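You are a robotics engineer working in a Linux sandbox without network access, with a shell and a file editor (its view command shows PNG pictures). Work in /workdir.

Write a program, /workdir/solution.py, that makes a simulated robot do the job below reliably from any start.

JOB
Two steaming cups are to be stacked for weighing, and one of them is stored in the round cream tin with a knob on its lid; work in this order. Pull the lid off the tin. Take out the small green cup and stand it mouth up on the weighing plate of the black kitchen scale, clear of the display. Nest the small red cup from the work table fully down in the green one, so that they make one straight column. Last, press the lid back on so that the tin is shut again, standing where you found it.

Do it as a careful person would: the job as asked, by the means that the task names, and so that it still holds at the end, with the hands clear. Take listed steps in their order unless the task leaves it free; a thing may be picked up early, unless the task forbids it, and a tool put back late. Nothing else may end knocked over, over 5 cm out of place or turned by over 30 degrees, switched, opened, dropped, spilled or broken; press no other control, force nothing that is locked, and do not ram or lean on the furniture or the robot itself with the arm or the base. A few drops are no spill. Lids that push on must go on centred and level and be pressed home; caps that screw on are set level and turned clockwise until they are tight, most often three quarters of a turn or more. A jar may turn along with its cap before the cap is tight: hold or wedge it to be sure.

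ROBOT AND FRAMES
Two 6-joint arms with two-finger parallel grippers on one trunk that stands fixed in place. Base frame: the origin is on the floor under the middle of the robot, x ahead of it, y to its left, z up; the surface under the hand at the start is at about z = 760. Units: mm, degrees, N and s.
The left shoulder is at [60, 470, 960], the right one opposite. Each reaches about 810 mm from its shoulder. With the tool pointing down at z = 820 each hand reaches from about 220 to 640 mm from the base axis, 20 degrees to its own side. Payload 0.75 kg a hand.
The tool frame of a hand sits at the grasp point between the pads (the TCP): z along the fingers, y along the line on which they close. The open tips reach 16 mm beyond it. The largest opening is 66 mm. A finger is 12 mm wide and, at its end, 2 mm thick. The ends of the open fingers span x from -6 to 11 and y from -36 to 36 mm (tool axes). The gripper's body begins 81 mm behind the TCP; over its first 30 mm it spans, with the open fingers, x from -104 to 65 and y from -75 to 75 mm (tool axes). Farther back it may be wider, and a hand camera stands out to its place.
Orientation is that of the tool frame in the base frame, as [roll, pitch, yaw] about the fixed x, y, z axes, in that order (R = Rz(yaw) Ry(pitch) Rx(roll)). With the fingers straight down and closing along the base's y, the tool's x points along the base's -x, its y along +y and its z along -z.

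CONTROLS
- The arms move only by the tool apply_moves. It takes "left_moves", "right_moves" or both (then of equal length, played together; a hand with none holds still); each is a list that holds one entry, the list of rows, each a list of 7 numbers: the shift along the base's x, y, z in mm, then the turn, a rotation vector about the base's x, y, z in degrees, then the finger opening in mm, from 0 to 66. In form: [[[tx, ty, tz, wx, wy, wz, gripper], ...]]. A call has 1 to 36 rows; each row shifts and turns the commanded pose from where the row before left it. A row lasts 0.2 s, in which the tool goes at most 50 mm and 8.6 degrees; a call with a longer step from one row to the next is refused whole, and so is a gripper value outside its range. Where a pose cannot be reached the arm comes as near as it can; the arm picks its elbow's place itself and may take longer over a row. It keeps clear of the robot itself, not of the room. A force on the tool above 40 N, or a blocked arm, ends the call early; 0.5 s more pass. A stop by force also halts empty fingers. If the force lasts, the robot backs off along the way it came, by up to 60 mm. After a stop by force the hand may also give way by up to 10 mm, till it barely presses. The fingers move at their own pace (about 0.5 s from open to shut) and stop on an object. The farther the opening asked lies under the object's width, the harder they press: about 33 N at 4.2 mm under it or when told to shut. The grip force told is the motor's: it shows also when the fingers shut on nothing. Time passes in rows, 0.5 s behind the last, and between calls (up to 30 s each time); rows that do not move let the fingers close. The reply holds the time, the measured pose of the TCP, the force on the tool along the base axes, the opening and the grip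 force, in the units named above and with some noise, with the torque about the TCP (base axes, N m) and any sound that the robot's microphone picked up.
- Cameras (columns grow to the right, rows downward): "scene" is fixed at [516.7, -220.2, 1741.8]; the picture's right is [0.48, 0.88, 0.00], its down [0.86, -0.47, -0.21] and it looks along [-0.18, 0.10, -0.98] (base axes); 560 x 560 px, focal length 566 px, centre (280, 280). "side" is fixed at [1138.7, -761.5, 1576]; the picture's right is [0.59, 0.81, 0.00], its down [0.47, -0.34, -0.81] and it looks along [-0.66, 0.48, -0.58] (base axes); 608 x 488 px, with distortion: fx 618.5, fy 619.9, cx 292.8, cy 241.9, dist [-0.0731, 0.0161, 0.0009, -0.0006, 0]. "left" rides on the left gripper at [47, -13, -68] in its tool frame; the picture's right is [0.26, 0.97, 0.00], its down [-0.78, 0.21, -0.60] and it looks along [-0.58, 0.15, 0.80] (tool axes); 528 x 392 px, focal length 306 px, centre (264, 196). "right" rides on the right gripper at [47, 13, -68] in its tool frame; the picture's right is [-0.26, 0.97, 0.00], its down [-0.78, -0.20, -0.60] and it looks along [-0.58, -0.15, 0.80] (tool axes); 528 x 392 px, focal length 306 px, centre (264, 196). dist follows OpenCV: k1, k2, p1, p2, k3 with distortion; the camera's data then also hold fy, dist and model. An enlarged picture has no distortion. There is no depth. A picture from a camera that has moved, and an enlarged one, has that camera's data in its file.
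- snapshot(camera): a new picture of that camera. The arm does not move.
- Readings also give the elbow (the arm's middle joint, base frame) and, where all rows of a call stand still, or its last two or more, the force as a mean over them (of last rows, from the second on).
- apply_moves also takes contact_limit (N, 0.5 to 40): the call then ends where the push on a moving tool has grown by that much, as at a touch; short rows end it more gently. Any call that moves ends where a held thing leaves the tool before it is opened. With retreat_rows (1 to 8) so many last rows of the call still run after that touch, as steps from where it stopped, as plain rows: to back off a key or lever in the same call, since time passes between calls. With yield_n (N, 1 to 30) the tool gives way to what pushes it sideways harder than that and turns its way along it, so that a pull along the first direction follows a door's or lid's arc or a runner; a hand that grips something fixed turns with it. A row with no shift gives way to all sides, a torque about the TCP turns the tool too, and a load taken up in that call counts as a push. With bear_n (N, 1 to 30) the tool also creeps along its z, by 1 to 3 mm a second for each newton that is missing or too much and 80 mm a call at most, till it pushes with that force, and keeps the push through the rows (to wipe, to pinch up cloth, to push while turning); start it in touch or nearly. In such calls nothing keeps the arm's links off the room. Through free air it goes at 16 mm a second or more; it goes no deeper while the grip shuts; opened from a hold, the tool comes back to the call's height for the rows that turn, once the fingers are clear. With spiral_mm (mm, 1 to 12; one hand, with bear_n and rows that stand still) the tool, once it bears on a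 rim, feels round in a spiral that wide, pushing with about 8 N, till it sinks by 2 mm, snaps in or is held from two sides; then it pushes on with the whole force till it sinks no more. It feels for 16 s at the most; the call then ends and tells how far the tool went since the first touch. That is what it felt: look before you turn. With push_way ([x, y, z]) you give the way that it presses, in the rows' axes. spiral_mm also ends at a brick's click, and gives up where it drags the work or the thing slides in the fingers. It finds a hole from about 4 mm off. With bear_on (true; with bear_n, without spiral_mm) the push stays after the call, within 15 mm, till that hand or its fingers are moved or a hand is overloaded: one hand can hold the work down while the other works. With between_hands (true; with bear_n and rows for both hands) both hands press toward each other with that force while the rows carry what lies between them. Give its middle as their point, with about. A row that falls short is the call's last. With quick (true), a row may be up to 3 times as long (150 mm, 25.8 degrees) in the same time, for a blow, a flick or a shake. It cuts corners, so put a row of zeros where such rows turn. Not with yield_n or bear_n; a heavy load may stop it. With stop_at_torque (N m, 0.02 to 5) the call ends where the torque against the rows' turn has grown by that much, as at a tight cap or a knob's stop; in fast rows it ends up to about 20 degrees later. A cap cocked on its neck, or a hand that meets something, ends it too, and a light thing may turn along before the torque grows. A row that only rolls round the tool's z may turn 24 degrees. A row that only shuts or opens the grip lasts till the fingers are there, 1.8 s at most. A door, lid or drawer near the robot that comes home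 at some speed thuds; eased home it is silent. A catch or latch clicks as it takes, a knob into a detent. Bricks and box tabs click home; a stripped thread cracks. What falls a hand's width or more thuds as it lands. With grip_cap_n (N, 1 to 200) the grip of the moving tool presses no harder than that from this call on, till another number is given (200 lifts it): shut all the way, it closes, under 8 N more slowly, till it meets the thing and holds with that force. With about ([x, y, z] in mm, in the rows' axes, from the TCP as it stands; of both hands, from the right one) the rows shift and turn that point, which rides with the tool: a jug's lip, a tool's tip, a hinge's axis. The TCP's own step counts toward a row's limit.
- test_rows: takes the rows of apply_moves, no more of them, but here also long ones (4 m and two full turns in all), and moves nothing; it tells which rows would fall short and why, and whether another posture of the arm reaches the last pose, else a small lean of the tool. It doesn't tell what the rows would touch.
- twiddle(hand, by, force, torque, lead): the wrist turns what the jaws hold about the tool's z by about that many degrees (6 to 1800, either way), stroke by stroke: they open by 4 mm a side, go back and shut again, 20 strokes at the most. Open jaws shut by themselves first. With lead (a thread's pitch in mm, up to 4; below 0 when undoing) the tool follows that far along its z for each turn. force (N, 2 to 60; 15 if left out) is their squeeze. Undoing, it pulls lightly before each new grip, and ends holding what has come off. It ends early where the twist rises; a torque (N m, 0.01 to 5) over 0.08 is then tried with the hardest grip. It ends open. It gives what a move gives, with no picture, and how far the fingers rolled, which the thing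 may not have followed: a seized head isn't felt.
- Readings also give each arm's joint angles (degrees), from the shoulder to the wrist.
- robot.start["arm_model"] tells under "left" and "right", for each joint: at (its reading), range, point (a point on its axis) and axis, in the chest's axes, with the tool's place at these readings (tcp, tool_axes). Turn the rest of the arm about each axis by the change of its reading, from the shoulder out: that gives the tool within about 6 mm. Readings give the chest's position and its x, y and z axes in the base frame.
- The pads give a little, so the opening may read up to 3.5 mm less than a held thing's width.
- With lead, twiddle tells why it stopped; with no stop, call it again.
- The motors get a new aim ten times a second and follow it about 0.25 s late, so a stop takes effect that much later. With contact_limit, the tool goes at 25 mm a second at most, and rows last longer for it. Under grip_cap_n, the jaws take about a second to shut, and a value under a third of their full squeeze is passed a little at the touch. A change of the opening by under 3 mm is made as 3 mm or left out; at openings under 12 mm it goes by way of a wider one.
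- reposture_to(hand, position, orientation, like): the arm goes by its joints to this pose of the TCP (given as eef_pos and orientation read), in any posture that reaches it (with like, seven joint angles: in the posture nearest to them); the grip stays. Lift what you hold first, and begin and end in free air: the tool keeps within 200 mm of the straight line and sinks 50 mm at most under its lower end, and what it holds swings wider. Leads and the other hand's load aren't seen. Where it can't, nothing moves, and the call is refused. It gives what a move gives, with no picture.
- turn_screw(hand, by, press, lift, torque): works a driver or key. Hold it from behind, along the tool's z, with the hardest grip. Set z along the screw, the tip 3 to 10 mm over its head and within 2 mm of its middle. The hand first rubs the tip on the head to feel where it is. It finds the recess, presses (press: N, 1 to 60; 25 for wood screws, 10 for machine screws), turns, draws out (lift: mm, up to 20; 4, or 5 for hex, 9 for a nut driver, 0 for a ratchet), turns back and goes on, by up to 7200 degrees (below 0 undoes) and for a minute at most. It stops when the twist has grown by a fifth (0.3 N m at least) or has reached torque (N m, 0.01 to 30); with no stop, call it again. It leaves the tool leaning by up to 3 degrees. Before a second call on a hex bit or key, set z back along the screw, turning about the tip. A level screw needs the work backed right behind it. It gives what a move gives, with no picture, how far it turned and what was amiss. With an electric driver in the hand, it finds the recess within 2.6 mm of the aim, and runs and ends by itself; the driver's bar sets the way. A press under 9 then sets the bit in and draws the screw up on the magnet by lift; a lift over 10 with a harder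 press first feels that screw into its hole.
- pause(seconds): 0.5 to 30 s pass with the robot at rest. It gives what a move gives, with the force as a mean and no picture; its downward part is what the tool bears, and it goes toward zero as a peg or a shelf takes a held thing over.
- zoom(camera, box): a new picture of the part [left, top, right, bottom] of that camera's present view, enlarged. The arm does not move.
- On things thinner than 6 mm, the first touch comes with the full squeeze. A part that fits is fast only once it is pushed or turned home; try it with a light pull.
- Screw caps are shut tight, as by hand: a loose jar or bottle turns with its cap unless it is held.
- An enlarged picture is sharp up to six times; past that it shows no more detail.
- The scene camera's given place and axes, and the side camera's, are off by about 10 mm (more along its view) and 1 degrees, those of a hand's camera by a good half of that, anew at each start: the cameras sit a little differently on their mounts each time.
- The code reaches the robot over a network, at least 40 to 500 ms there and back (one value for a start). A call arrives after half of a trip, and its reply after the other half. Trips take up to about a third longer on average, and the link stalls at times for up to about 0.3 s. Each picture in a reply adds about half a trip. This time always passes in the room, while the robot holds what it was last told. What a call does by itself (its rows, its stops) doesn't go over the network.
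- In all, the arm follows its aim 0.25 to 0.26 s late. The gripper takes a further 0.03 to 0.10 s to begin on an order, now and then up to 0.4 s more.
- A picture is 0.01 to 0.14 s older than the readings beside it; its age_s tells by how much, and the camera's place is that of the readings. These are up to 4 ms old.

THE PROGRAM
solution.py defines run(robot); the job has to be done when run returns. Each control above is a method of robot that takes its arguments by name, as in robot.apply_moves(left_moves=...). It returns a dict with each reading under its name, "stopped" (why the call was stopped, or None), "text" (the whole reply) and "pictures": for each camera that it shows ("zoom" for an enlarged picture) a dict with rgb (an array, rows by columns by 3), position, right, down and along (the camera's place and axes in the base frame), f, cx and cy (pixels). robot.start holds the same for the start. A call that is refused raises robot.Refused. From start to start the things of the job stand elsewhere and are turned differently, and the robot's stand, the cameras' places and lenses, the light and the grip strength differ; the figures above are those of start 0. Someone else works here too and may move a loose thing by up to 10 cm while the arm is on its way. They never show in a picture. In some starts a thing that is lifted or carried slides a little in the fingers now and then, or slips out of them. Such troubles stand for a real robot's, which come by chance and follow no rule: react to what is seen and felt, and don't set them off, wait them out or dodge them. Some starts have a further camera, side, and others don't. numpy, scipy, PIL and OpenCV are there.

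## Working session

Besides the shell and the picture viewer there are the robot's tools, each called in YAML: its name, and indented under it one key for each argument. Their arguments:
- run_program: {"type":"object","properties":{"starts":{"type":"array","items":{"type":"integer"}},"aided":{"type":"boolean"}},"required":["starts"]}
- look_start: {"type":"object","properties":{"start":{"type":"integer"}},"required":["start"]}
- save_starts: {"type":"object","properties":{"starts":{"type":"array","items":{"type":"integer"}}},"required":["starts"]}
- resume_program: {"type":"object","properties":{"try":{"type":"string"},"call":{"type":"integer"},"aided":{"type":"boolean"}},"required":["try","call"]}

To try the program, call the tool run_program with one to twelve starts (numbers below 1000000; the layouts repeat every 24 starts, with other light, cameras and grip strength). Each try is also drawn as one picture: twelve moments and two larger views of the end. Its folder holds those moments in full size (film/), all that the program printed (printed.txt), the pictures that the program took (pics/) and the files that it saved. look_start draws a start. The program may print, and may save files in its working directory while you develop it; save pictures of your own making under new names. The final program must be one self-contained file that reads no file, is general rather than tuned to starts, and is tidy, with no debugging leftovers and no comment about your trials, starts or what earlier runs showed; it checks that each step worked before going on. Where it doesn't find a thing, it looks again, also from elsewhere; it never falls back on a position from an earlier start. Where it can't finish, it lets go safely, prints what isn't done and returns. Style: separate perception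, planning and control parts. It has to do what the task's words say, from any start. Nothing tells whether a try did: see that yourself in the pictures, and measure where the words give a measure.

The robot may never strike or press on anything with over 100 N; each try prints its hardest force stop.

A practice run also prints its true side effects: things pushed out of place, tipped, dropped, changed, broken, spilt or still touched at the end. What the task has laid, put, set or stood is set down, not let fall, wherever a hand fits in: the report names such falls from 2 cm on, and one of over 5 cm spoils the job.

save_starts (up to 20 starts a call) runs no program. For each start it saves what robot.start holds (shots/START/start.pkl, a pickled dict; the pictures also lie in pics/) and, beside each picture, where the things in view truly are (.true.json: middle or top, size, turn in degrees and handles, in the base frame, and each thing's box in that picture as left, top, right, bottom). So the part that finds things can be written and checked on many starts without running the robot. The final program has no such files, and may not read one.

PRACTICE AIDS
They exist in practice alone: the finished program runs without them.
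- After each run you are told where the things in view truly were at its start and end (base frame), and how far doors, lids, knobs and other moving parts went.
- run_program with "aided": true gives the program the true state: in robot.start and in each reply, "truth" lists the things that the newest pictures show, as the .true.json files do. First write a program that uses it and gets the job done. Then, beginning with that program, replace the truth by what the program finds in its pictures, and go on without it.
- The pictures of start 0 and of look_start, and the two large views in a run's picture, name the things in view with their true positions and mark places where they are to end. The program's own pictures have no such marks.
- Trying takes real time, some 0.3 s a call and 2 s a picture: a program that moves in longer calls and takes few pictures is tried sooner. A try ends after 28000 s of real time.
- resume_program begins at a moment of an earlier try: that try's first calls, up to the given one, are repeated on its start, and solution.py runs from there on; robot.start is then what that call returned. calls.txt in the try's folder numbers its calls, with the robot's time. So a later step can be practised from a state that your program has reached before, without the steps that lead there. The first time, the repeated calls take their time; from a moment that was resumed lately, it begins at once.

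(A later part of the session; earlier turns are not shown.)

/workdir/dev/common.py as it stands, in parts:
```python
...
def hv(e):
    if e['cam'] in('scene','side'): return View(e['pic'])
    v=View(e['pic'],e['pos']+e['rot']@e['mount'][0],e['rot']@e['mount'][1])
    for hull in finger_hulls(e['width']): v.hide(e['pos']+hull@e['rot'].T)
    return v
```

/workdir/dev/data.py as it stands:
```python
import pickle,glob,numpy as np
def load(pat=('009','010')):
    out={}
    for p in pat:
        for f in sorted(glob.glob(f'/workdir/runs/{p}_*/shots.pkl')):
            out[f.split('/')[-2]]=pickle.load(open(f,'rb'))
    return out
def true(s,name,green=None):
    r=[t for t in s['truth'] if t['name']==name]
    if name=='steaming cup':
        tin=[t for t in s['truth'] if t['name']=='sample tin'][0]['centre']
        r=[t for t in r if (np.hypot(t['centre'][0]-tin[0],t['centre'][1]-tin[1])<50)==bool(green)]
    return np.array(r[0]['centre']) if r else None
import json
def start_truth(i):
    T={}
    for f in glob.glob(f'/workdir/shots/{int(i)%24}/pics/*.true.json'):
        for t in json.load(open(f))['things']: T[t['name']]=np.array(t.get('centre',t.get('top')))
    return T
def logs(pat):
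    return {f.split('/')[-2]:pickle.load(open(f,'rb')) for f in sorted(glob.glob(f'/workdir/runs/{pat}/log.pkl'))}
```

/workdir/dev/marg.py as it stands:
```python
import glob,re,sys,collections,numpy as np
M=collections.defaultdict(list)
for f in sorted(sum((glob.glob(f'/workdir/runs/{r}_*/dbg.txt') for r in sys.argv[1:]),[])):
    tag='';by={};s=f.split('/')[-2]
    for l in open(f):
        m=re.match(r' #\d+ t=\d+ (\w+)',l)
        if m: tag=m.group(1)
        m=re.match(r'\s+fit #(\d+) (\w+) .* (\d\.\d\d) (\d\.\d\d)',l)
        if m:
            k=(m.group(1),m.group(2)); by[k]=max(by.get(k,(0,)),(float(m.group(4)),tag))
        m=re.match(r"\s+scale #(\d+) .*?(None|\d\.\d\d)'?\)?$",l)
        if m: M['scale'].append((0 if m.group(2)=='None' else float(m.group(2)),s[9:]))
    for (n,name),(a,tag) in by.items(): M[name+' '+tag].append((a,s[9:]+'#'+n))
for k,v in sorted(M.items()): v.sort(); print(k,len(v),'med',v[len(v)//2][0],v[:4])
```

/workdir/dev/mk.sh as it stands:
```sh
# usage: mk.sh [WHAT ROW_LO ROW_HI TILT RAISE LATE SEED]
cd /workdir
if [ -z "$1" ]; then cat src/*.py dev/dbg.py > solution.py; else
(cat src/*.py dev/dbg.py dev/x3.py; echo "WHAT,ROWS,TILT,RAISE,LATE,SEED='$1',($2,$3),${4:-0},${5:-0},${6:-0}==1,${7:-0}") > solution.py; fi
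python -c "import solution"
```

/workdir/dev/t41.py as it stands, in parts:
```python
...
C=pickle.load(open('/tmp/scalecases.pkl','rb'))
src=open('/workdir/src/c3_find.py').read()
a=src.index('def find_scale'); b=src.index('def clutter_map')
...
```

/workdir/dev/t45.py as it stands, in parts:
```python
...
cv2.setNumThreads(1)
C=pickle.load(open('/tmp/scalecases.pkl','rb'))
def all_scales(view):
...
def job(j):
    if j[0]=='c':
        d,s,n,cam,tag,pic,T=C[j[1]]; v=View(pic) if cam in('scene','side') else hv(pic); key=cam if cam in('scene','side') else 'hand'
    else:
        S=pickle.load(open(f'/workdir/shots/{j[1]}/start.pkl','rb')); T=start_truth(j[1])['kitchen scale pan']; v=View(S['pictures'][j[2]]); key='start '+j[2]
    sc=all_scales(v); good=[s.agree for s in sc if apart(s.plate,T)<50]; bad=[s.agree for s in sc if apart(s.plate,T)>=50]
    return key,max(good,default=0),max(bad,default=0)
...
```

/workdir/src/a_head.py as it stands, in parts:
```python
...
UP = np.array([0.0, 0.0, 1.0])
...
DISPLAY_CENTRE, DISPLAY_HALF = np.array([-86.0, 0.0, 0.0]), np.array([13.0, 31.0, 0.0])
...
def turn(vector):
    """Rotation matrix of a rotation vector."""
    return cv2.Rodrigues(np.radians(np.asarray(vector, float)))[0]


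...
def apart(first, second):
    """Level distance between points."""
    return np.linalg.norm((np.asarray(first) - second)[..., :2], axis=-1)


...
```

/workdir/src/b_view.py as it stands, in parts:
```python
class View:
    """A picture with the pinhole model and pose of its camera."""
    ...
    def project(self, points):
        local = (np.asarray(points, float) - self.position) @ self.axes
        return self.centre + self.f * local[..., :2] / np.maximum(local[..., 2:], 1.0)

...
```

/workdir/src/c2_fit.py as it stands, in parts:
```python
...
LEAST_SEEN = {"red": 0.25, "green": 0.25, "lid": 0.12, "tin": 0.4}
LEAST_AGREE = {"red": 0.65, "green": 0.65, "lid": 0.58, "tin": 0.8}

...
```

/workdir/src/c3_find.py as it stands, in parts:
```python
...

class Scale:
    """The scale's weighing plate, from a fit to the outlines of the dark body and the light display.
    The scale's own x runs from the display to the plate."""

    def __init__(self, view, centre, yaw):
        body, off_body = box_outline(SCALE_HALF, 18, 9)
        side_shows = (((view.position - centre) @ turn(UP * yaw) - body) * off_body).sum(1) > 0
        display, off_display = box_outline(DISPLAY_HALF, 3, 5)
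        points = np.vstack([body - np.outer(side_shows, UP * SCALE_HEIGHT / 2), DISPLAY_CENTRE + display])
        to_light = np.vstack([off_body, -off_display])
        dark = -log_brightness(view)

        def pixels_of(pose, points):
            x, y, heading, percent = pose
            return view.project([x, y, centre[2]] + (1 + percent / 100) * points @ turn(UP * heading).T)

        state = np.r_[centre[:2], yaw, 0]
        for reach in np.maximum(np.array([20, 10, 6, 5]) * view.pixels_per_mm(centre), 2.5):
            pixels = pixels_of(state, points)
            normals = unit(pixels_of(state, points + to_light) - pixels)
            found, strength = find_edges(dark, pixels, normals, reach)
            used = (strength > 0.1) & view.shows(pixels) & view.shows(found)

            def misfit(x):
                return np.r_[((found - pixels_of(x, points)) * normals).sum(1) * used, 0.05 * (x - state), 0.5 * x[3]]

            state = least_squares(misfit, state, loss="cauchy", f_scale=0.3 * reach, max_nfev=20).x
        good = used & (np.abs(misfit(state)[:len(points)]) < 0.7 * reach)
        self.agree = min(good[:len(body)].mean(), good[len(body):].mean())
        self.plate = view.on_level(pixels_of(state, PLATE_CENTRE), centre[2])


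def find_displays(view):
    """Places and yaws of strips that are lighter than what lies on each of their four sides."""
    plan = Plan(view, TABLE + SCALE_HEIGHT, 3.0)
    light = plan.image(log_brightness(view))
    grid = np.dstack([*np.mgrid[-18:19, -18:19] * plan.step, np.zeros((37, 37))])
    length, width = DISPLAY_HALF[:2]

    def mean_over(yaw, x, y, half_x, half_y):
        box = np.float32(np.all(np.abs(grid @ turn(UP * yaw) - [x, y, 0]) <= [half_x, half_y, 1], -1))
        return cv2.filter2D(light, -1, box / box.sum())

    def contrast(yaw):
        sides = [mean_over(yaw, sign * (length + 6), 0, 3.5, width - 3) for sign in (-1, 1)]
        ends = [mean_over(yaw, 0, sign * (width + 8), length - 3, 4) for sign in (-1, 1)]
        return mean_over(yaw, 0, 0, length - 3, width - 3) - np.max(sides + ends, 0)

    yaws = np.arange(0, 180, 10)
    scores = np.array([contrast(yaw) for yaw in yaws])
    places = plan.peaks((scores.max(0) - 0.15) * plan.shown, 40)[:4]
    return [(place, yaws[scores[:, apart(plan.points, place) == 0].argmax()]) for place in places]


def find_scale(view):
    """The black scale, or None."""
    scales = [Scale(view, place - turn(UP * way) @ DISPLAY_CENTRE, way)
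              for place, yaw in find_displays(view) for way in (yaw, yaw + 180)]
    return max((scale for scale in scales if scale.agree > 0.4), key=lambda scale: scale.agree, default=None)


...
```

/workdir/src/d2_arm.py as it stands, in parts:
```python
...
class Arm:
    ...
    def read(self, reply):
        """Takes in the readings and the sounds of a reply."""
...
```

View /workdir/view/a.png

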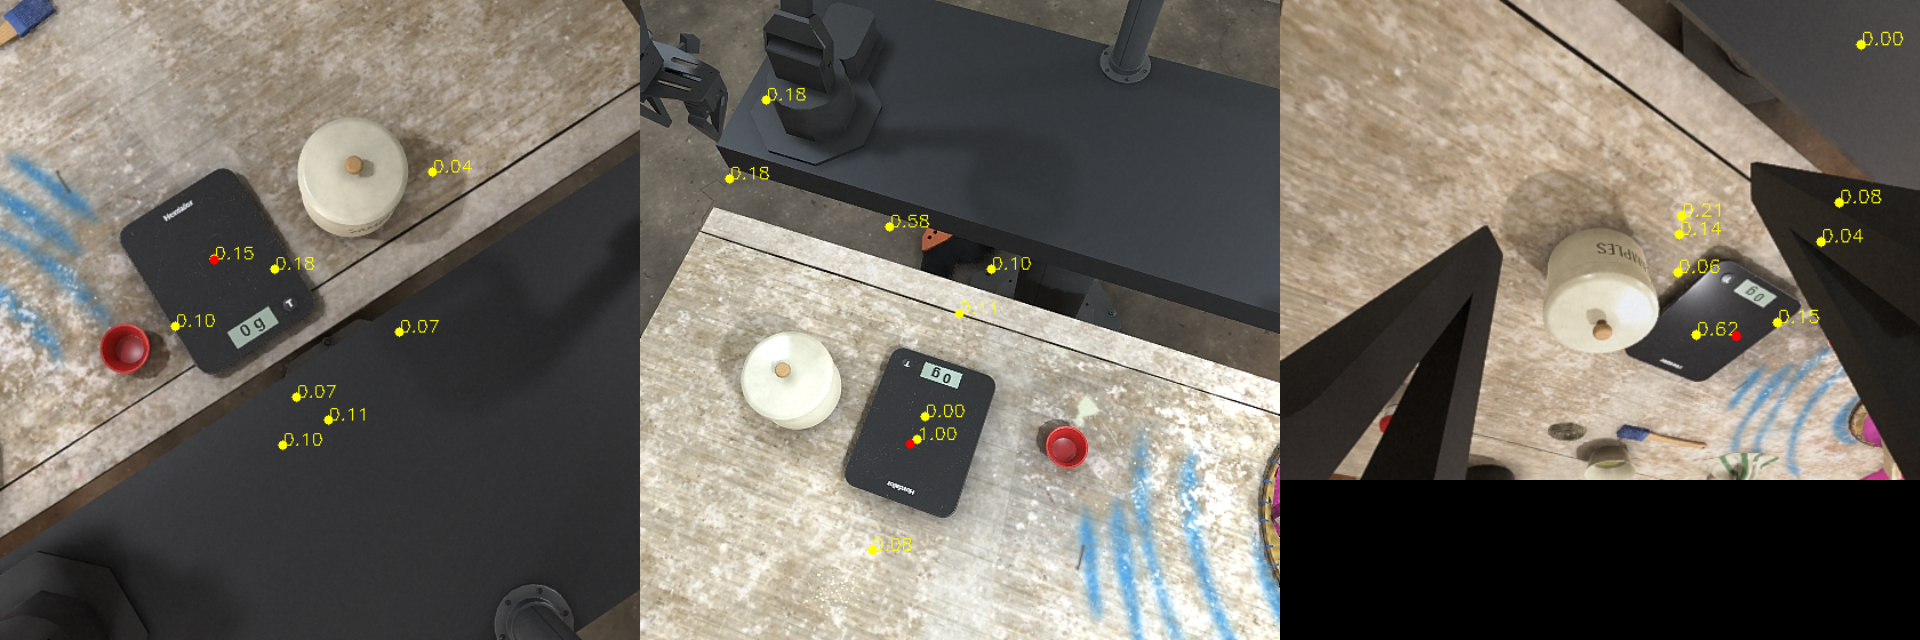

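```bash
cd /workdir/dev && cat > t48.py <<'EOF'
from common import *
import pickle,inspect,re
C=pickle.load(open('/tmp/scalecases.pkl','rb'))
d,s,n,cam,tag,pic,T=[c for c in C if c[0]=='020_start3' and c[3]=='scene'][0]
v=View(pic)
src=open('/workdir/src/c3_find.py').read(); src=src[src.index('class Scale'):src.index('def find_displays')]
src=src.replace('        good = used &','            TR.append((pixels,found,used,state.copy()))\n        good = used &'); TR=[]; exec(src)
sc=Scale(v,np.array([259.,93,778])-DISPLAY_CENTRE,0); print(sc.agree,sc.plate)
ims=[]
for px,f,u,st in TR:
    print(st); c=v.project(T); M=np.array([[2.4,0,250-2.4*c[0]],[0,2.4,230-2.4*c[1]]]); im=cv2.warpAffine(v.rgb[:,:,::-1].copy(),M,(500,560))
    for a,b,k in zip(px,f,u):
        a=tuple((M@np.r_[a,1]).astype(int)); b=tuple((M@np.r_[b,1]).astype(int)); cv2.circle(im,a,1,(0,255,255) if k else (0,0,255),-1)
        if k: cv2.line(im,a,b,(255,0,255),1)
    ims.append(im)
cv2.imwrite('/workdir/view/a.png',np.hstack(ims))
EOF
python t48.py
```

```text
0.14705882352941177 [356.7  89.7 778. ]
[341.9  90.6  -0.8   2.8]
[339.   90.1  -0.5   4.1]
[337.9  89.8  -0.1   4.6]
[337.8  89.7  -0.    4.7]
```

View /workdir/view/a.png

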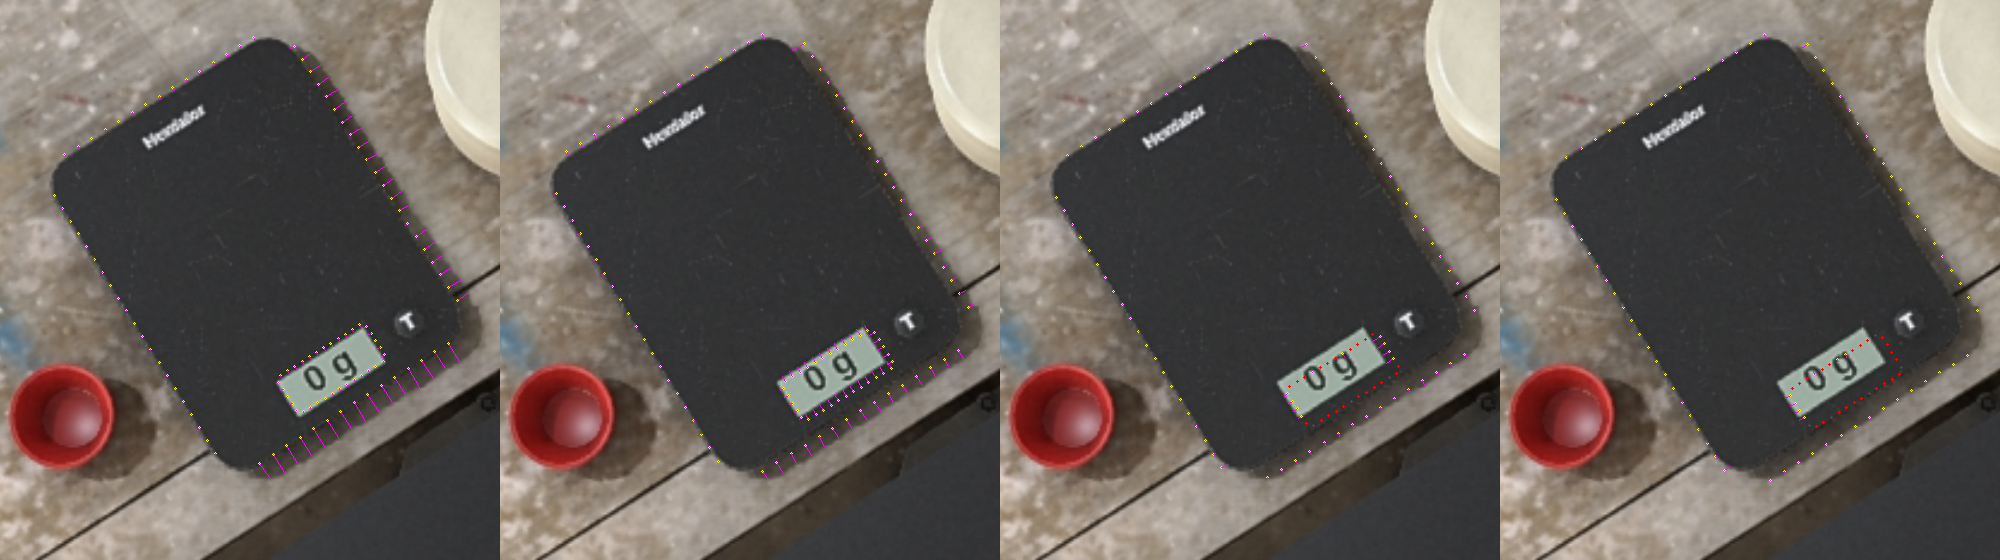

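```bash
cd /workdir/dev && cat > t49.py <<'EOF'
exec(open('t45.py').read().split('def job')[0])
src=open('/workdir/src/c3_find.py').read(); src=src[src.index('class Scale'):src.index('def find_displays')]
VAR={'base':src,'d2':src.replace('DISPLAY_HALF, 3, 5','DISPLAY_HALF, 3, 2'),
 'd2 fixed':src.replace('DISPLAY_HALF, 3, 5','DISPLAY_HALF, 3, 2').replace('(1 + percent / 100) * ',''),
 'd2 r':src.replace('DISPLAY_HALF, 3, 5','DISPLAY_HALF, 3, 2').replace('[20, 10, 6, 5]','[14, 8, 6, 6]')}
def job(j):
    if j[0]=='c':
        d,s,n,cam,tag,pic,T=C[j[1]]; v=View(pic) if cam in('scene','side') else hv(pic); key=cam if cam in('scene','side') else 'hand'
    else:
        S=pickle.load(open(f'/workdir/shots/{j[1]}/start.pkl','rb')); T=start_truth(j[1])['kitchen scale pan']; v=View(S['pictures'][j[2]]); key='start '+j[2]
    D=find_displays(v); out={}
    for nm,code in VAR.items():
        exec(code,globals())
        sc=[Scale(v, place - turn(UP * way) @ DISPLAY_CENTRE, way) for place, yaw in D for way in (yaw, yaw + 180)]
        out[nm]=(max([s.agree for s in sc if apart(s.plate,T)<65],default=0),max([s.agree for s in sc if apart(s.plate,T)>=65],default=0))
    return key,out
with Pool(2) as p: R=p.map(job,J)
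np.set_printoptions(precision=2)
for k in sorted({r[0] for r in R}):
  for nm in VAR:
    g=np.array([r[1][nm] for r in R if r[0]==k]); print(k,nm,len(g),'true',np.sort(g[:,0])[:10],'%.2f'%np.median(g[:,0]),'false',np.sort(g[:,1])[-4:],'found',(g[:,0]>0.55).sum())
EOF
time timeout 570 python t49.py
```

```text
hand base 30 true [0.   0.14 0.24 0.26 0.26 0.31 0.32 0.35 0.38 0.41] 0.58 false [0.26 0.28 0.29 0.31] found 16
hand d2 30 true [0.   0.19 0.22 0.22 0.24 0.24 0.26 0.35 0.38 0.46] 0.57 false [0.26 0.28 0.28 0.31] found 19
hand d2 fixed 30 true [0.   0.12 0.14 0.17 0.22 0.24 0.26 0.26 0.34 0.34] 0.38 false [0.24 0.25 0.26 0.32] found 7
hand d2 r 30 true [0.   0.17 0.24 0.24 0.24 0.25 0.26 0.38 0.38 0.53] 0.58 false [0.26 0.28 0.28 0.28] found 20
scene base 64 true [0.15 0.65 0.67 0.68 0.69 0.74 0.74 0.74 0.74 0.75] 0.88 false [0.39 0.43 0.44 0.58] found 63
scene d2 64 true [0.65 0.71 0.71 0.72 0.72 0.74 0.74 0.74 0.75 0.75] 0.88 false [0.44 0.44 0.44 0.58] found 64
scene d2 fixed 64 true [0.53 0.61 0.62 0.65 0.67 0.68 0.68 0.69 0.71 0.72] 0.85 false [0.35 0.35 0.36 0.38] found 63
scene d2 r 64 true [0.58 0.65 0.71 0.75 0.75 0.75 0.76 0.78 0.78 0.79] 0.87 false [0.4  0.4  0.42 0.58] found 64
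side base 19 true [0.   0.   0.12 0.18 0.21 0.28 0.41 0.56 0.56 0.56] 0.56 false [0.33 0.33 0.38 0.42] found 12
side d2 19 true [0.   0.   0.12 0.18 0.21 0.26 0.35 0.56 0.56 0.56] 0.56 false [0.32 0.32 0.33 0.38] found 12
side d2 fixed 19 true [0.   0.   0.1  0.15 0.19 0.32 0.33 0.39 0.49 0.57] 0.57 false [0.31 0.33 0.36 0.42] found 10
side d2 r 19 true [0.   0.   0.15 0.15 0.17 0.25 0.4  0.56 0.56 0.57] 0.57 false [0.32 0.35 0.36 0.39] found 12
start scene base 42 true [0.17 0.18 0.24 0.26 0.61 0.62 0.65 0.65 0.71 0.79] 0.87 false [0.36 0.38 0.39 0.42] found 38
start scene d2 42 true [0.24 0.29 0.31 0.31 0.58 0.61 0.61 0.66 0.72 0.79] 0.88 false [0.36 0.36 0.36 0.39] found 38
start scene d2 fixed 42 true [0.25 0.28 0.3  0.31 0.43 0.6  0.61 0.62 0.62 0.64] 0.85 false [0.32 0.36 0.36 0.38] found 37
start scene d2 r 42 true [0.29 0.31 0.31 0.31 0.62 0.62 0.66 0.66 0.76 0.81] 0.88 false [0.36 0.38 0.39 0.4 ] found 38
start side base 42 true [0.   0.   0.06 0.09 0.12 0.5  0.54 0.54 0.56 0.62] 0.82 false [0.42 0.42 0.46 0.47] found 34
start side d2 42 true [0.   0.   0.34 0.47 0.49 0.49 0.56 0.67 0.69 0.69] 0.80 false [0.36 0.38 0.39 0.42] found 36
start side d2 fixed 42 true [0.   0.   0.04 0.38 0.46 0.56 0.56 0.57 0.57 0.58] 0.78 false [0.39 0.42 0.42 0.43] found 37
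start side d2 r 42 true [0.   0.   0.09 0.35 0.4  0.54 0.58 0.72 0.72 0.72] 0.83 false [0.4  0.42 0.42 0.42] found 36
real	2m25.129s
user	4m43.299s
sys	0m1.203s
```

```bash
cd /workdir && python - <<'EOF'
def sub(p,a,b):
    s=open(p).read(); assert s.count(a)==1,(p,a,s.count(a)); open(p,'w').write(s.replace(a,b))
sub('src/c3_find.py','DISPLAY_HALF, 3, 5','DISPLAY_HALF, 3, 2')
sub('src/c3_find.py','''    return max((scale for scale in scales if scale.agree > 0.4), key=lambda scale: scale.agree, default=None)''',
'''    scales = [scale for scale in scales if scale.agree > LEAST_AGREE["scale"]]
    return max(scales, key=lambda scale: scale.agree, default=None)''')
sub('src/c2_fit.py','"lid": 0.58, "tin": 0.8}','"lid": 0.58, "tin": 0.8, "scale": 0.52}')
EOF
sh dev/mk.sh
```

```text
(no output)
```

run_program:
  starts: [321,322,300,301,302,303,304,305,306,307]
  aided: true

```text
start 321: the program ran to its end; ended at 236 s after 166 calls; force stops 0; side effects: none; picture: runs/045_start321/film.png
truly, at the start (base frame, mm): sample tin middle [328.0, -160.0, 800.0], turned -90.0 degrees; kitchen scale pan top [346.0, 40.0, 778.0], turned -90.0 degrees; steaming cup middle [315.0, 175.0, 775.0], turned 99.0 degrees; lid middle [328.0, -160.0, 848.0], turned -90.0 degrees; kitchen scale middle [328.0, 40.0, 769.0], turned -90.0 degrees; kitchen scale tare button middle [242.0, -15.0, 779.0], slid to -0.0 (shut 0.0, open 2.0); dial middle [718.0, -270.0, 808.0], turned to 0.0 degrees (shut 0.0, open 355.0)
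truly, at the end (base frame, mm): sample tin middle [328.0, -158.0, 800.0], turned -90.0 degrees; steaming cup middle [347.0, 40.0, 793.0], turned -105.0 degrees; kitchen scale pan top [346.0, 40.0, 778.0], turned -90.0 degrees; steaming cup middle [347.0, 40.0, 805.0], turned 96.0 degrees; cup top [347.0, 40.0, 782.0], turned -105.0 degrees; raw noodle nest middle [307.0, 513.0, 769.0]; raw noodle nest middle [367.0, 455.0, 769.0]; noodle press barrel middle [455.0, 555.0, 799.0], turned -127.0 degrees; mesh steaming mat middle [405.0, 556.0, 767.0], its own corners [[321.0, 707.0, 774.0], [269.0, 444.0, 774.0], [540.0, 462.0, 765.0], [544.0, 694.0, 773.0]], 100% lying open; bamboo tray middle [426.0, 549.0, 765.0], turned -57.0 degrees; noodle press plunger middle [490.0, 528.0, 800.0], turned -127.0 degrees; lid middle [328.0, -158.0, 848.0], turned -95.0 degrees
truly, parts that move: kitchen scale tare button slides from 0 (shut) to 2 (open) mm: -0 at the start, -0 to -0 on the way, -0 at the end; dial turns from 0 (shut) to 355 (open) degrees: 0 at the start, 0 to 0 on the way, 0 at the end
The job is done.

start 322: the program ran to its end; ended at 238 s after 175 calls; force stops 0; side effects: none; picture: runs/045_start322/film.png
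truly, at the start (base frame, mm): sample tin middle [450.0, -294.0, 800.0], turned -90.0 degrees; kitchen scale pan top [468.0, -94.0, 778.0], turned -90.0 degrees; steaming cup middle [318.0, 148.0, 775.0], turned 56.0 degrees; kitchen scale middle [450.0, -94.0, 769.0], turned -90.0 degrees; kitchen scale tare button middle [364.0, -149.0, 779.0], slid to -0.0 (shut 0.0, open 2.0); lid middle [450.0, -294.0, 848.0], turned -90.0 degrees
truly, at the end (base frame, mm): sample tin middle [451.0, -293.0, 800.0], turned -90.0 degrees; steaming cup middle [475.0, -94.0, 793.0], turned -74.0 degrees; kitchen scale pan top [468.0, -94.0, 778.0], turned -90.0 degrees; steaming cup middle [475.0, -95.0, 804.0], turned -34.0 degrees; cup top [475.0, -94.0, 782.0], turned -74.0 degrees; raw noodle nest middle [317.0, 505.0, 769.0]; noodle press barrel middle [405.0, 605.0, 799.0], turned -127.0 degrees; raw noodle nest middle [257.0, 563.0, 769.0]; die cap middle [370.0, 632.0, 797.0], turned -127.0 degrees; lid middle [451.0, -293.0, 848.0], turned -91.0 degrees; noodle press plunger middle [439.0, 578.0, 800.0], turned -127.0 degrees; mesh steaming mat middle [355.0, 606.0, 767.0], its own corners [[271.0, 757.0, 774.0], [219.0, 494.0, 774.0], [489.0, 512.0, 765.0], [493.0, 744.0, 773.0]], 100% lying open; bamboo tray middle [376.0, 599.0, 765.0], turned -57.0 degrees; raw noodle nest middle [351.0, 627.0, 768.0]; raw noodle nest middle [273.0, 664.0, 769.0]; raw noodle nest middle [340.0, 722.0, 770.0]
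truly, parts that move: kitchen scale tare button slides from 0 (shut) to 2 (open) mm: -0 at the start, -0 to -0 on the way, -0 at the end; dial turns from 0 (shut) to 355 (open) degrees: 0 at the start, 0 to 0 on the way, 0 at the end
The job is done.

start 300: the program ran to its end; ended at 231 s after 172 calls; force stops 0; side effects: none; picture: runs/045_start300/film.png
truly, at the start (base frame, mm): sample tin middle [450.0, -279.0, 800.0], turned -90.0 degrees; kitchen scale pan top [468.0, -79.0, 778.0], turned -90.0 degrees; steaming cup middle [346.0, 103.0, 775.0], turned 21.0 degrees; kitchen scale tare button middle [364.0, -134.0, 779.0], slid to -0.0 (shut 0.0, open 2.0); kitchen scale middle [450.0, -79.0, 769.0], turned -90.0 degrees; lid middle [450.0, -279.0, 848.0], turned -90.0 degrees
truly, at the end (base frame, mm): sample tin middle [452.0, -279.0, 800.0], turned -90.0 degrees; steaming cup middle [474.0, -78.0, 793.0], turned -61.0 degrees; kitchen scale pan top [468.0, -79.0, 778.0], turned -90.0 degrees; steaming cup middle [474.0, -78.0, 805.0], turned -41.0 degrees; cup top [474.0, -78.0, 782.0], turned -61.0 degrees; die cap middle [370.0, 532.0, 797.0], turned -127.0 degrees; noodle press barrel middle [405.0, 505.0, 799.0], turned -127.0 degrees; raw noodle nest middle [257.0, 463.0, 769.0]; raw noodle nest middle [351.0, 527.0, 768.0]; mesh steaming mat middle [355.0, 506.0, 767.0], its own corners [[271.0, 657.0, 774.0], [219.0, 394.0, 774.0], [490.0, 412.0, 765.0], [494.0, 644.0, 773.0]], 100% lying open; raw noodle nest middle [317.0, 405.0, 769.0]; noodle press plunger middle [440.0, 478.0, 800.0], turned -127.0 degrees; bamboo tray middle [376.0, 499.0, 765.0], turned -57.0 degrees; lid middle [452.0, -279.0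, 848.0], turned -89.0 degrees; raw noodle nest middle [433.0, 621.0, 770.0]
truly, parts that move: kitchen scale tare button slides from 0 (shut) to 2 (open) mm: -0 at the start, -0 to -0 on the way, -0 at the end; dial turns from 0 (shut) to 355 (open) degrees: 0 at the start, 0 to 0 on the way, 0 at the end
The job is done.

start 301: the program ran to its end; ended at 209 s after 167 calls; force stops 0; side effects: none; picture: runs/045_start301/film.png
truly, at the start (base frame, mm): sample tin middle [440.0, -210.0, 800.0], turned -90.0 degrees; kitchen scale pan top [458.0, -10.0, 778.0], turned -90.0 degrees; steaming cup middle [437.0, 188.0, 775.0], turned 40.0 degrees; lid middle [440.0, -210.0, 848.0], turned -90.0 degrees; kitchen scale tare button middle [354.0, -65.0, 779.0], slid to -0.0 (shut 0.0, open 2.0); kitchen scale middle [440.0, -10.0, 769.0], turned -90.0 degrees
truly, at the end (base frame, mm): sample tin middle [441.0, -209.0, 800.0], turned -90.0 degrees; steaming cup middle [453.0, -11.0, 793.0], turned -72.0 degrees; kitchen scale pan top [458.0, -10.0, 778.0], turned -90.0 degrees; steaming cup middle [453.0, -11.0, 804.0], turned 103.0 degrees; cup top [453.0, -11.0, 782.0], turned -72.0 degrees; raw noodle nest middle [467.0, 405.0, 769.0]; lid middle [441.0, -209.0, 848.0], turned -90.0 degrees; mesh steaming mat middle [505.0, 506.0, 767.0], its own corners [[421.0, 657.0, 774.0], [369.0, 394.0, 774.0], [640.0, 412.0, 765.0], [644.0, 644.0, 773.0]], 100% lying open; bamboo tray middle [526.0, 499.0, 765.0], turned -57.0 degrees; noodle press barrel middle [555.0, 505.0, 799.0], turned -127.0 degrees; noodle press plunger middle [590.0, 478.0, 800.0], turned -127.0 degrees
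truly, parts that move: kitchen scale tare button slides from 0 (shut) to 2 (open) mm: -0 at the start, -0 to -0 on the way, -0 at the end; dial turns from 0 (shut) to 355 (open) degrees: 0 at the start, 0 to 0 on the way, 0 at the end
The job is done.

start 302: the program ran to its end; ended at 234 s after 165 calls; force stops 0; side effects: none; picture: runs/045_start302/film.png
truly, at the start (base frame, mm): sample tin middle [450.0, -243.0, 800.0], turned -90.0 degrees; kitchen scale pan top [468.0, -43.0, 778.0], turned -90.0 degrees; steaming cup middle [369.0, 139.0, 775.0], turned -22.0 degrees; kitchen scale tare button middle [364.0, -98.0, 779.0], slid to -0.0 (shut 0.0, open 2.0); kitchen scale middle [450.0, -43.0, 769.0], turned -90.0 degrees; lid middle [450.0, -243.0, 848.0], turned -90.0 degrees
truly, at the end (base frame, mm): sample tin middle [453.0, -243.0, 800.0], turned -90.0 degrees; steaming cup middle [475.0, -41.0, 793.0], turned -70.0 degrees; kitchen scale pan top [468.0, -43.0, 778.0], turned -90.0 degrees; steaming cup middle [475.0, -42.0, 804.0], turned -64.0 degrees; cup top [475.0, -41.0, 782.0], turned -70.0 degrees; die cap middle [370.0, 582.0, 797.0], turned -127.0 degrees; noodle press barrel middle [405.0, 555.0, 799.0], turned -127.0 degrees; raw noodle nest middle [317.0, 455.0, 769.0]; raw noodle nest middle [257.0, 513.0, 769.0]; noodle press plunger middle [440.0, 528.0, 800.0], turned -127.0 degrees; raw noodle nest middle [351.0, 577.0, 768.0]; mesh steaming mat middle [355.0, 556.0, 767.0], its own corners [[271.0, 707.0, 774.0], [219.0, 444.0, 774.0], [490.0, 462.0, 765.0], [494.0, 694.0, 773.0]], 100% lying open; bamboo tray middle [376.0, 549.0, 765.0], turned -57.0 degrees; raw noodle nest middle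 [273.0, 614.0, 769.0]; lid middle [453.0, -243.0, 848.0], turned -90.0 degrees; raw noodle nest middle [340.0, 672.0, 770.0]
truly, parts that move: kitchen scale tare button slides from 0 (shut) to 2 (open) mm: -0 at the start, -0 to -0 on the way, -0 at the end
The job is done.

start 303: the program ran to its end; ended at 240 s after 161 calls; force stops 0; side effects: none; picture: runs/045_start303/film.png
truly, at the start (base frame, mm): sample tin middle [450.0, -335.0, 800.0], turned -90.0 degrees; kitchen scale pan top [468.0, -135.0, 778.0], turned -90.0 degrees; steaming cup middle [345.0, 142.0, 775.0], turned 39.0 degrees; lid middle [450.0, -335.0, 848.0], turned -90.0 degrees; kitchen scale middle [450.0, -135.0, 769.0], turned -90.0 degrees; kitchen scale tare button middle [364.0, -190.0, 779.0], slid to -0.0 (shut 0.0, open 2.0)
truly, at the end (base frame, mm): sample tin middle [453.0, -335.0, 800.0], turned -90.0 degrees; steaming cup middle [464.0, -132.0, 793.0], turned -54.0 degrees; kitchen scale pan top [468.0, -135.0, 778.0], turned -90.0 degrees; steaming cup middle [464.0, -132.0, 804.0], turned -52.0 degrees; cup top [464.0, -132.0, 782.0], turned -54.0 degrees; die cap middle [370.0, 582.0, 797.0], turned -127.0 degrees; lid middle [453.0, -335.0, 848.0], turned -91.0 degrees; noodle press barrel middle [405.0, 555.0, 799.0], turned -127.0 degrees; raw noodle nest middle [317.0, 455.0, 769.0]; raw noodle nest middle [257.0, 513.0, 769.0]; noodle press plunger middle [440.0, 528.0, 800.0], turned -127.0 degrees; mesh steaming mat middle [355.0, 556.0, 767.0], its own corners [[271.0, 707.0, 774.0], [219.0, 444.0, 774.0], [490.0, 462.0, 765.0], [494.0, 694.0, 773.0]], 100% lying open; raw noodle nest middle [351.0, 577.0, 768.0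]; bamboo tray middle [376.0, 549.0, 765.0], turned -57.0 degrees; raw noodle nest middle [433.0, 671.0, 770.0]; kitchen scale tare button middle [364.0, -190.0, 779.0], slid to -0.0 (shut 0.0, open 2.0)
truly, parts that move: kitchen scale tare button slides from 0 (shut) to 2 (open) mm: -0 at the start, -0 to -0 on the way, -0 at the end; dial turns from 0 (shut) to 355 (open) degrees: 0 at the start, 0 to 0 on the way, 0 at the end
The job is done.

start 304: the program ran to its end; ended at 333 s after 226 calls; force stops 0; side effects: none; picture: runs/045_start304/film.png
truly, at the start (base frame, mm): sample tin middle [450.0, -72.0, 800.0], turned -90.0 degrees; kitchen scale pan top [468.0, 128.0, 778.0], turned -90.0 degrees; steaming cup middle [472.0, 273.0, 775.0], turned 161.0 degrees; lid middle [450.0, -72.0, 848.0], turned -90.0 degrees; kitchen scale tare button middle [364.0, 73.0, 779.0], slid to -0.0 (shut 0.0, open 2.0); kitchen scale middle [450.0, 128.0, 769.0], turned -90.0 degrees; raw noodle nest middle [317.0, 505.0, 769.0]
truly, at the end (base frame, mm): sample tin middle [456.0, -65.0, 800.0], turned -89.0 degrees; steaming cup middle [469.0, 124.0, 793.0], turned -91.0 degrees; kitchen scale pan top [468.0, 128.0, 778.0], turned -90.0 degrees; steaming cup middle [469.0, 124.0, 804.0], turned 171.0 degrees; cup top [469.0, 124.0, 782.0], turned -91.0 degrees; raw noodle nest middle [317.0, 505.0, 769.0]; raw noodle nest middle [257.0, 563.0, 769.0]; noodle press barrel middle [405.0, 605.0, 799.0], turned -127.0 degrees; die cap middle [370.0, 632.0, 797.0], turned -127.0 degrees; noodle press plunger middle [440.0, 578.0, 800.0], turned -127.0 degrees; mesh steaming mat middle [355.0, 606.0, 767.0], its own corners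 [[271.0, 757.0, 774.0], [219.0, 494.0, 774.0], [490.0, 512.0, 765.0], [494.0, 744.0, 773.0]], 100% lying open; bamboo tray middle [376.0, 599.0, 765.0], turned -57.0 degrees; raw noodle nest middle [351.0, 627.0, 768.0]; raw noodle nest middle [273.0, 664.0, 769.0]; raw noodle nest middle [340.0, 722.0, 770.0]; raw noodle nest middle [433.0, 721.0, 770.0]
truly, parts that move: kitchen scale tare button slides from 0 (shut) to 2 (open) mm: -0 at the start, -0 to -0 on the way, -0 at the end; dial turns from 0 (shut) to 355 (open) degrees: 0 at the start, 0 to 0 on the way, 0 at the end
the green cup is not where it was seen | The job is done.

start 305: the program ran to its end; ended at 227 s after 162 calls; force stops 0; side effects: none; picture: runs/045_start305/film.png
truly, at the start (base frame, mm): sample tin middle [450.0, -274.0, 800.0], turned -90.0 degrees; kitchen scale pan top [468.0, -74.0, 778.0], turned -90.0 degrees; steaming cup middle [430.0, 112.0, 775.0], turned 28.0 degrees; kitchen scale tare button middle [364.0, -129.0, 779.0], slid to -0.0 (shut 0.0, open 2.0); kitchen scale middle [450.0, -74.0, 769.0], turned -90.0 degrees; lid middle [450.0, -274.0, 848.0], turned -90.0 degrees
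truly, at the end (base frame, mm): sample tin middle [452.0, -274.0, 800.0], turned -90.0 degrees; steaming cup middle [471.0, -72.0, 793.0], turned -65.0 degrees; kitchen scale pan top [468.0, -74.0, 778.0], turned -90.0 degrees; steaming cup middle [471.0, -72.0, 804.0], turned -29.0 degrees; cup top [471.0, -72.0, 782.0], turned -65.0 degrees; noodle press barrel middle [405.0, 555.0, 799.0], turned -127.0 degrees; raw noodle nest middle [317.0, 455.0, 769.0]; raw noodle nest middle [257.0, 513.0, 769.0]; noodle press plunger middle [440.0, 528.0, 800.0], turned -127.0 degrees; mesh steaming mat middle [355.0, 556.0, 767.0], its own corners [[271.0, 707.0, 774.0], [219.0, 444.0, 774.0], [490.0, 462.0, 765.0], [494.0, 694.0, 773.0]], 100% lying open; bamboo tray middle [376.0, 549.0, 765.0], turned -57.0 degrees; lid middle [452.0, -274.0, 848.0], turned -89.0 degrees
truly, parts that move: kitchen scale tare button slides from 0 (shut) to 2 (open) mm: -0 at the start, -0 to -0 on the way, -0 at the end; dial turns from 0 (shut) to 355 (open) degrees: 0 at the start, 0 to 0 on the way, 0 at the end
The job is done.

start 306: the program ran to its end; ended at 246 s after 167 calls; force stops 0; side effects: none; picture: runs/045_start306/film.png
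truly, at the start (base frame, mm): sample tin middle [500.0, -324.0, 800.0], turned -90.0 degrees; kitchen scale pan top [518.0, -124.0, 778.0], turned -90.0 degrees; steaming cup middle [459.0, 85.0, 775.0], turned 161.0 degrees; lid middle [500.0, -324.0, 848.0], turned -90.0 degrees; kitchen scale tare button middle [414.0, -179.0, 779.0], slid to -0.0 (shut 0.0, open 2.0); kitchen scale middle [500.0, -124.0, 769.0], turned -90.0 degrees
truly, at the end (base frame, mm): sample tin middle [502.0, -323.0, 800.0], turned -90.0 degrees; steaming cup middle [522.0, -125.0, 793.0], turned -70.0 degrees; kitchen scale pan top [518.0, -124.0, 778.0], turned -90.0 degrees; steaming cup middle [522.0, -125.0, 804.0], turned 101.0 degrees; cup top [522.0, -125.0, 782.0], turned -70.0 degrees; lid middle [502.0, -323.0, 848.0], turned -90.0 degrees; kitchen scale tare button middle [414.0, -179.0, 779.0], slid to -0.0 (shut 0.0, open 2.0)
truly, parts that move: kitchen scale tare button slides from 0 (shut) to 2 (open) mm: -0 at the start, -0 to -0 on the way, -0 at the end; dial turns from 0 (shut) to 355 (open) degrees: 0 at the start, 0 to 0 on the way, 0 at the end
The job is done.

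start 307: the program ran to its end; ended at 264 s after 174 calls; force stops 0; side effects: none; picture: runs/045_start307/film.png
truly, at the start (base frame, mm): sample tin middle [448.0, -210.0, 800.0], turned -90.0 degrees; kitchen scale pan top [466.0, -10.0, 778.0], turned -90.0 degrees; steaming cup middle [420.0, 171.0, 775.0], turned 96.0 degrees; lid middle [448.0, -210.0, 848.0], turned -90.0 degrees; kitchen scale tare button middle [362.0, -65.0, 779.0], slid to -0.0 (shut 0.0, open 2.0); kitchen scale middle [448.0, -10.0, 769.0], turned -90.0 degrees; raw noodle nest middle [367.0, 405.0, 769.0]
truly, at the end (base frame, mm): sample tin middle [449.0, -208.0, 800.0], turned -90.0 degrees; steaming cup middle [466.0, -4.0, 793.0], turned -73.0 degrees; kitchen scale pan top [466.0, -10.0, 778.0], turned -90.0 degrees; steaming cup middle [466.0, -4.0, 805.0], turned 167.0 degrees; cup top [466.0, -4.0, 782.0], turned -73.0 degrees; raw noodle nest middle [307.0, 463.0, 769.0]; die cap middle [420.0, 532.0, 797.0], turned -127.0 degrees; raw noodle nest middle [323.0, 564.0, 769.0]; raw noodle nest middle [367.0, 405.0, 769.0]; noodle press barrel middle [455.0, 505.0, 799.0], turned -127.0 degrees; raw noodle nest middle [401.0, 527.0, 768.0]; mesh steaming mat middle [405.0, 506.0, 767.0], its own corners [[321.0, 657.0, 774.0], [269.0, 394.0, 774.0], [539.0, 412.0, 765.0], [543.0, 644.0, 773.0]], 100% lying open; bamboo tray middle [426.0, 499.0, 765.0], turned -57.0 degrees; noodle press plunger middle [489.0, 478.0, 800.0], turned -127.0 degrees; raw noodle nest middle [390.0, 622.0, 770.0]; lid middle [449.0, -208.0, 848.0], turned -91.0 degrees
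truly, parts that move: kitchen scale tare button slides from 0 (shut) to 2 (open) mm: -0 at the start, -0 to -0 on the way, -0 at the end; dial turns from 0 (shut) to 355 (open) degrees: 0 at the start, 0 to 0 on the way, 0 at the end
The job is done.
```

```bash
cd /workdir && python dev/marg.py 045; grep -c UNMOUNTED runs/045_*/dbg.txt | grep -v ":0"; grep -B16 -A24 "Setback" runs/045_start304/dbg.txt | cut -c1-170
```

```text
green locate 38 med 1.0 [(0.91, '304#122'), (0.98, '306#46'), (1.0, '300#47'), (1.0, '300#51')]
green locate_tin 41 med 1.0 [(0.87, '321#60'), (0.92, '307#68'), (0.93, '306#64'), (0.94, '301#61')]
green lower_into_green 23 med 1.0 [(1.0, '300#115'), (1.0, '300#117'), (1.0, '301#108'), (1.0, '301#110')]
green set_down 11 med 0.96 [(0.84, '301#65'), (0.93, '304#125'), (0.93, '306#68'), (0.93, '307#72')]
lid locate 60 med 0.96 [(0.77, '303#10'), (0.84, '321#10'), (0.86, '302#10'), (0.86, '304#14')]
lid seat_lid 10 med 0.96 [(0.94, '300#156'), (0.94, '304#204'), (0.94, '307#157'), (0.96, '303#143')]
lid set_down 10 med 0.96 [(0.89, '307#34'), (0.91, '306#32'), (0.92, '322#28'), (0.96, '301#30')]
lid take_lid 75 med 0.98 [(0.87, '300#152'), (0.91, '300#28'), (0.92, '303#130'), (0.92, '303#139')]
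red locate 61 med 1.0 [(0.74, '305#95'), (0.79, '302#104'), (0.79, '322#112'), (0.89, '304#156')]
red lower_into_green 30 med 1.0 [(0.82, '304#164'), (0.86, '304#160'), (0.94, '322#115'), (0.95, '306#111')]
scale 22 med 0.89 [(0.68, '301'), (0.68, '301'), (0.86, '306'), (0.88, '302')]
tin locate 21 med 1.0 [(0.42, '305#91'), (0.97, '304#181'), (0.98, '301#131'), (0.98, '302#129')]
tin locate_tin 20 med 1.0 [(1.0, '300#137'), (1.0, '300#53'), (1.0, '301#133'), (1.0, '301#51')]
 #62 t=92 set_down right
     fit #66 green [274.9   2.2 826.4] d [ 0.2 -0.1 -0.6] ax [-0.3  0. ] /0 0.60 0.96 
     fit #66 green [274.9   2.2 826.4] d [ 0.2 -0.1 -0.6] ax [-0.3  0.1] /0 0.60 0.96 
   load [  4.8 -25.7  14.5] [ -0.1 -21.1] w 2.1 tin[450,-72,800] cup[273,10,813]/1 cup[472,273,775] ale[450,128,769]
   gap -0.9 True F [1.3 6.  6.8]
#77 t=115 place_green
 #77 t=115 locate green
     fit #86 green [269.9  16.3 789.3] d [-4.   8.3  1.4] ax [ 1.4 -0.1] /1 1.00 1.00 
   at [272.9  16.1 789.6] /0.2 left skew [ 1.1 -0.6  0. ]  tin[450,-72,800] cup[271,16,775] cup[472,273,775] ale[450,128,769] lid[476,-293,782]
 #86 t=134 survey_plate green
     scale #89 (array([470.1, 132.3, 778. ]), 'ag 0.88')
   plate [470.5 123.4 778. ] tin[450,-72,800] cup[271,16,775] cup[472,273,775] lid[476,-293,782]
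 #89 t=140 take_cup green left
 #89 t=140 locate green
     fit #91 green [273.5  16.7 789.7] d [0.5 0.6 0.1] ax [-0.1  0.1] /0 1.00 1.00 
   at [273.4  16.8 789.7] /0.1 left skew [ 1.1 -0.5  0. ]  tin[450,-72,800] cup[271,16,775] cup[472,273,775] ale[450,128,769] lid[476,-293,782]
Setback: the green cup is not where it was seen
 #96 t=152 recover
#101 t=159 place_green
 #101 t=159 locate green
     fit #103 green [286.4 108.9 788.8] d [ -1.1   1.4 -12.2] ax [-0.5 -0.4] /1 0.51 1.00 
     fit #105 green [291.3 108.  790.7] d [6.  0.1 2.4] ax [0.1 0.4] /0 1.00 1.00 
   at [291.4 108.6 790.6] /0.1 left skew [ 0.8 -0.5  0. ]  tin[450,-72,800] cup[290,109,775] cup[472,273,775] ale[450,128,769] lid[476,-293,782]
 #105 t=163 survey_plate green
     scale #107 (array([470.1, 132.3, 778. ]), 'ag 0.88')
   plate [469.  123.5 778. ] tin[450,-72,800] cup[290,109,775] cup[472,273,775] lid[476,-293,782]
 #107 t=167 take_cup green left
 #107 t=167 locate green
     fit #109 green [292.  108.8 790.4] d [ 0.6  0.1 -0.2] ax [-0.1  0.2] /0 1.00 1.00 
   at [291.9 108.9 790.3] /0.1 left skew [ 0.8 -0.4  0. ]  tin[450,-72,800] cup[290,109,775] cup[472,273,775] ale[450,128,769] lid[476,-293,782]
     fit #114 green [293.  105.6 788.9] d [ 1.1 -3.3 -1.4] ax [-0.1 -0.6] /1 0.72 1.00 
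     fit #116 green [292.4 105.4 789. ] d [-0.5 -0.2 -0.5] ax [-0.1  0.1] /0 0.59 1.00 
     fit #122 green [293.8 103.6 816.9] d [ 0.6 -1.6 -0.9] ax [ 0.5 -0.9] /1 0.52 0.89 
     fit #122 green [293.8 103.6 816.9] d [ 0.6 -1.6 -0.9] ax [ 0.5 -0.9] /1 0.52 0.91 
   load [  0.8 -25.6  13. ] [ -1.3 -21.5] w 1.8 tin[450,-72,800] cup[293,107,803]/2 cup[472,273,775] ale[450,128,769] lid[476,-293,782]
 #122 t=190 set_down left
     fit #125 green [467.9 122.6 830.1] d [0.1 0.  0. ] ax [-0.  -0.3] /0 0.51 0.93 
     fit #125 green [467.9 122.6 830.1] d [0.1 0.  0. ] ax [ 0.  -0.3] /0 0.51 0.93 
   load [  0.8 -25.5  13. ] [ -1.4 -21.8] w 1.8 tin[450,-72,800] cup[465,124,815]/1 cup[472,273,775] ale[450,128,769] lid[476,-293,782]
   gap 0.7 True F [-0.2 -0.3  6. ]
#134 t=207 place_green
```

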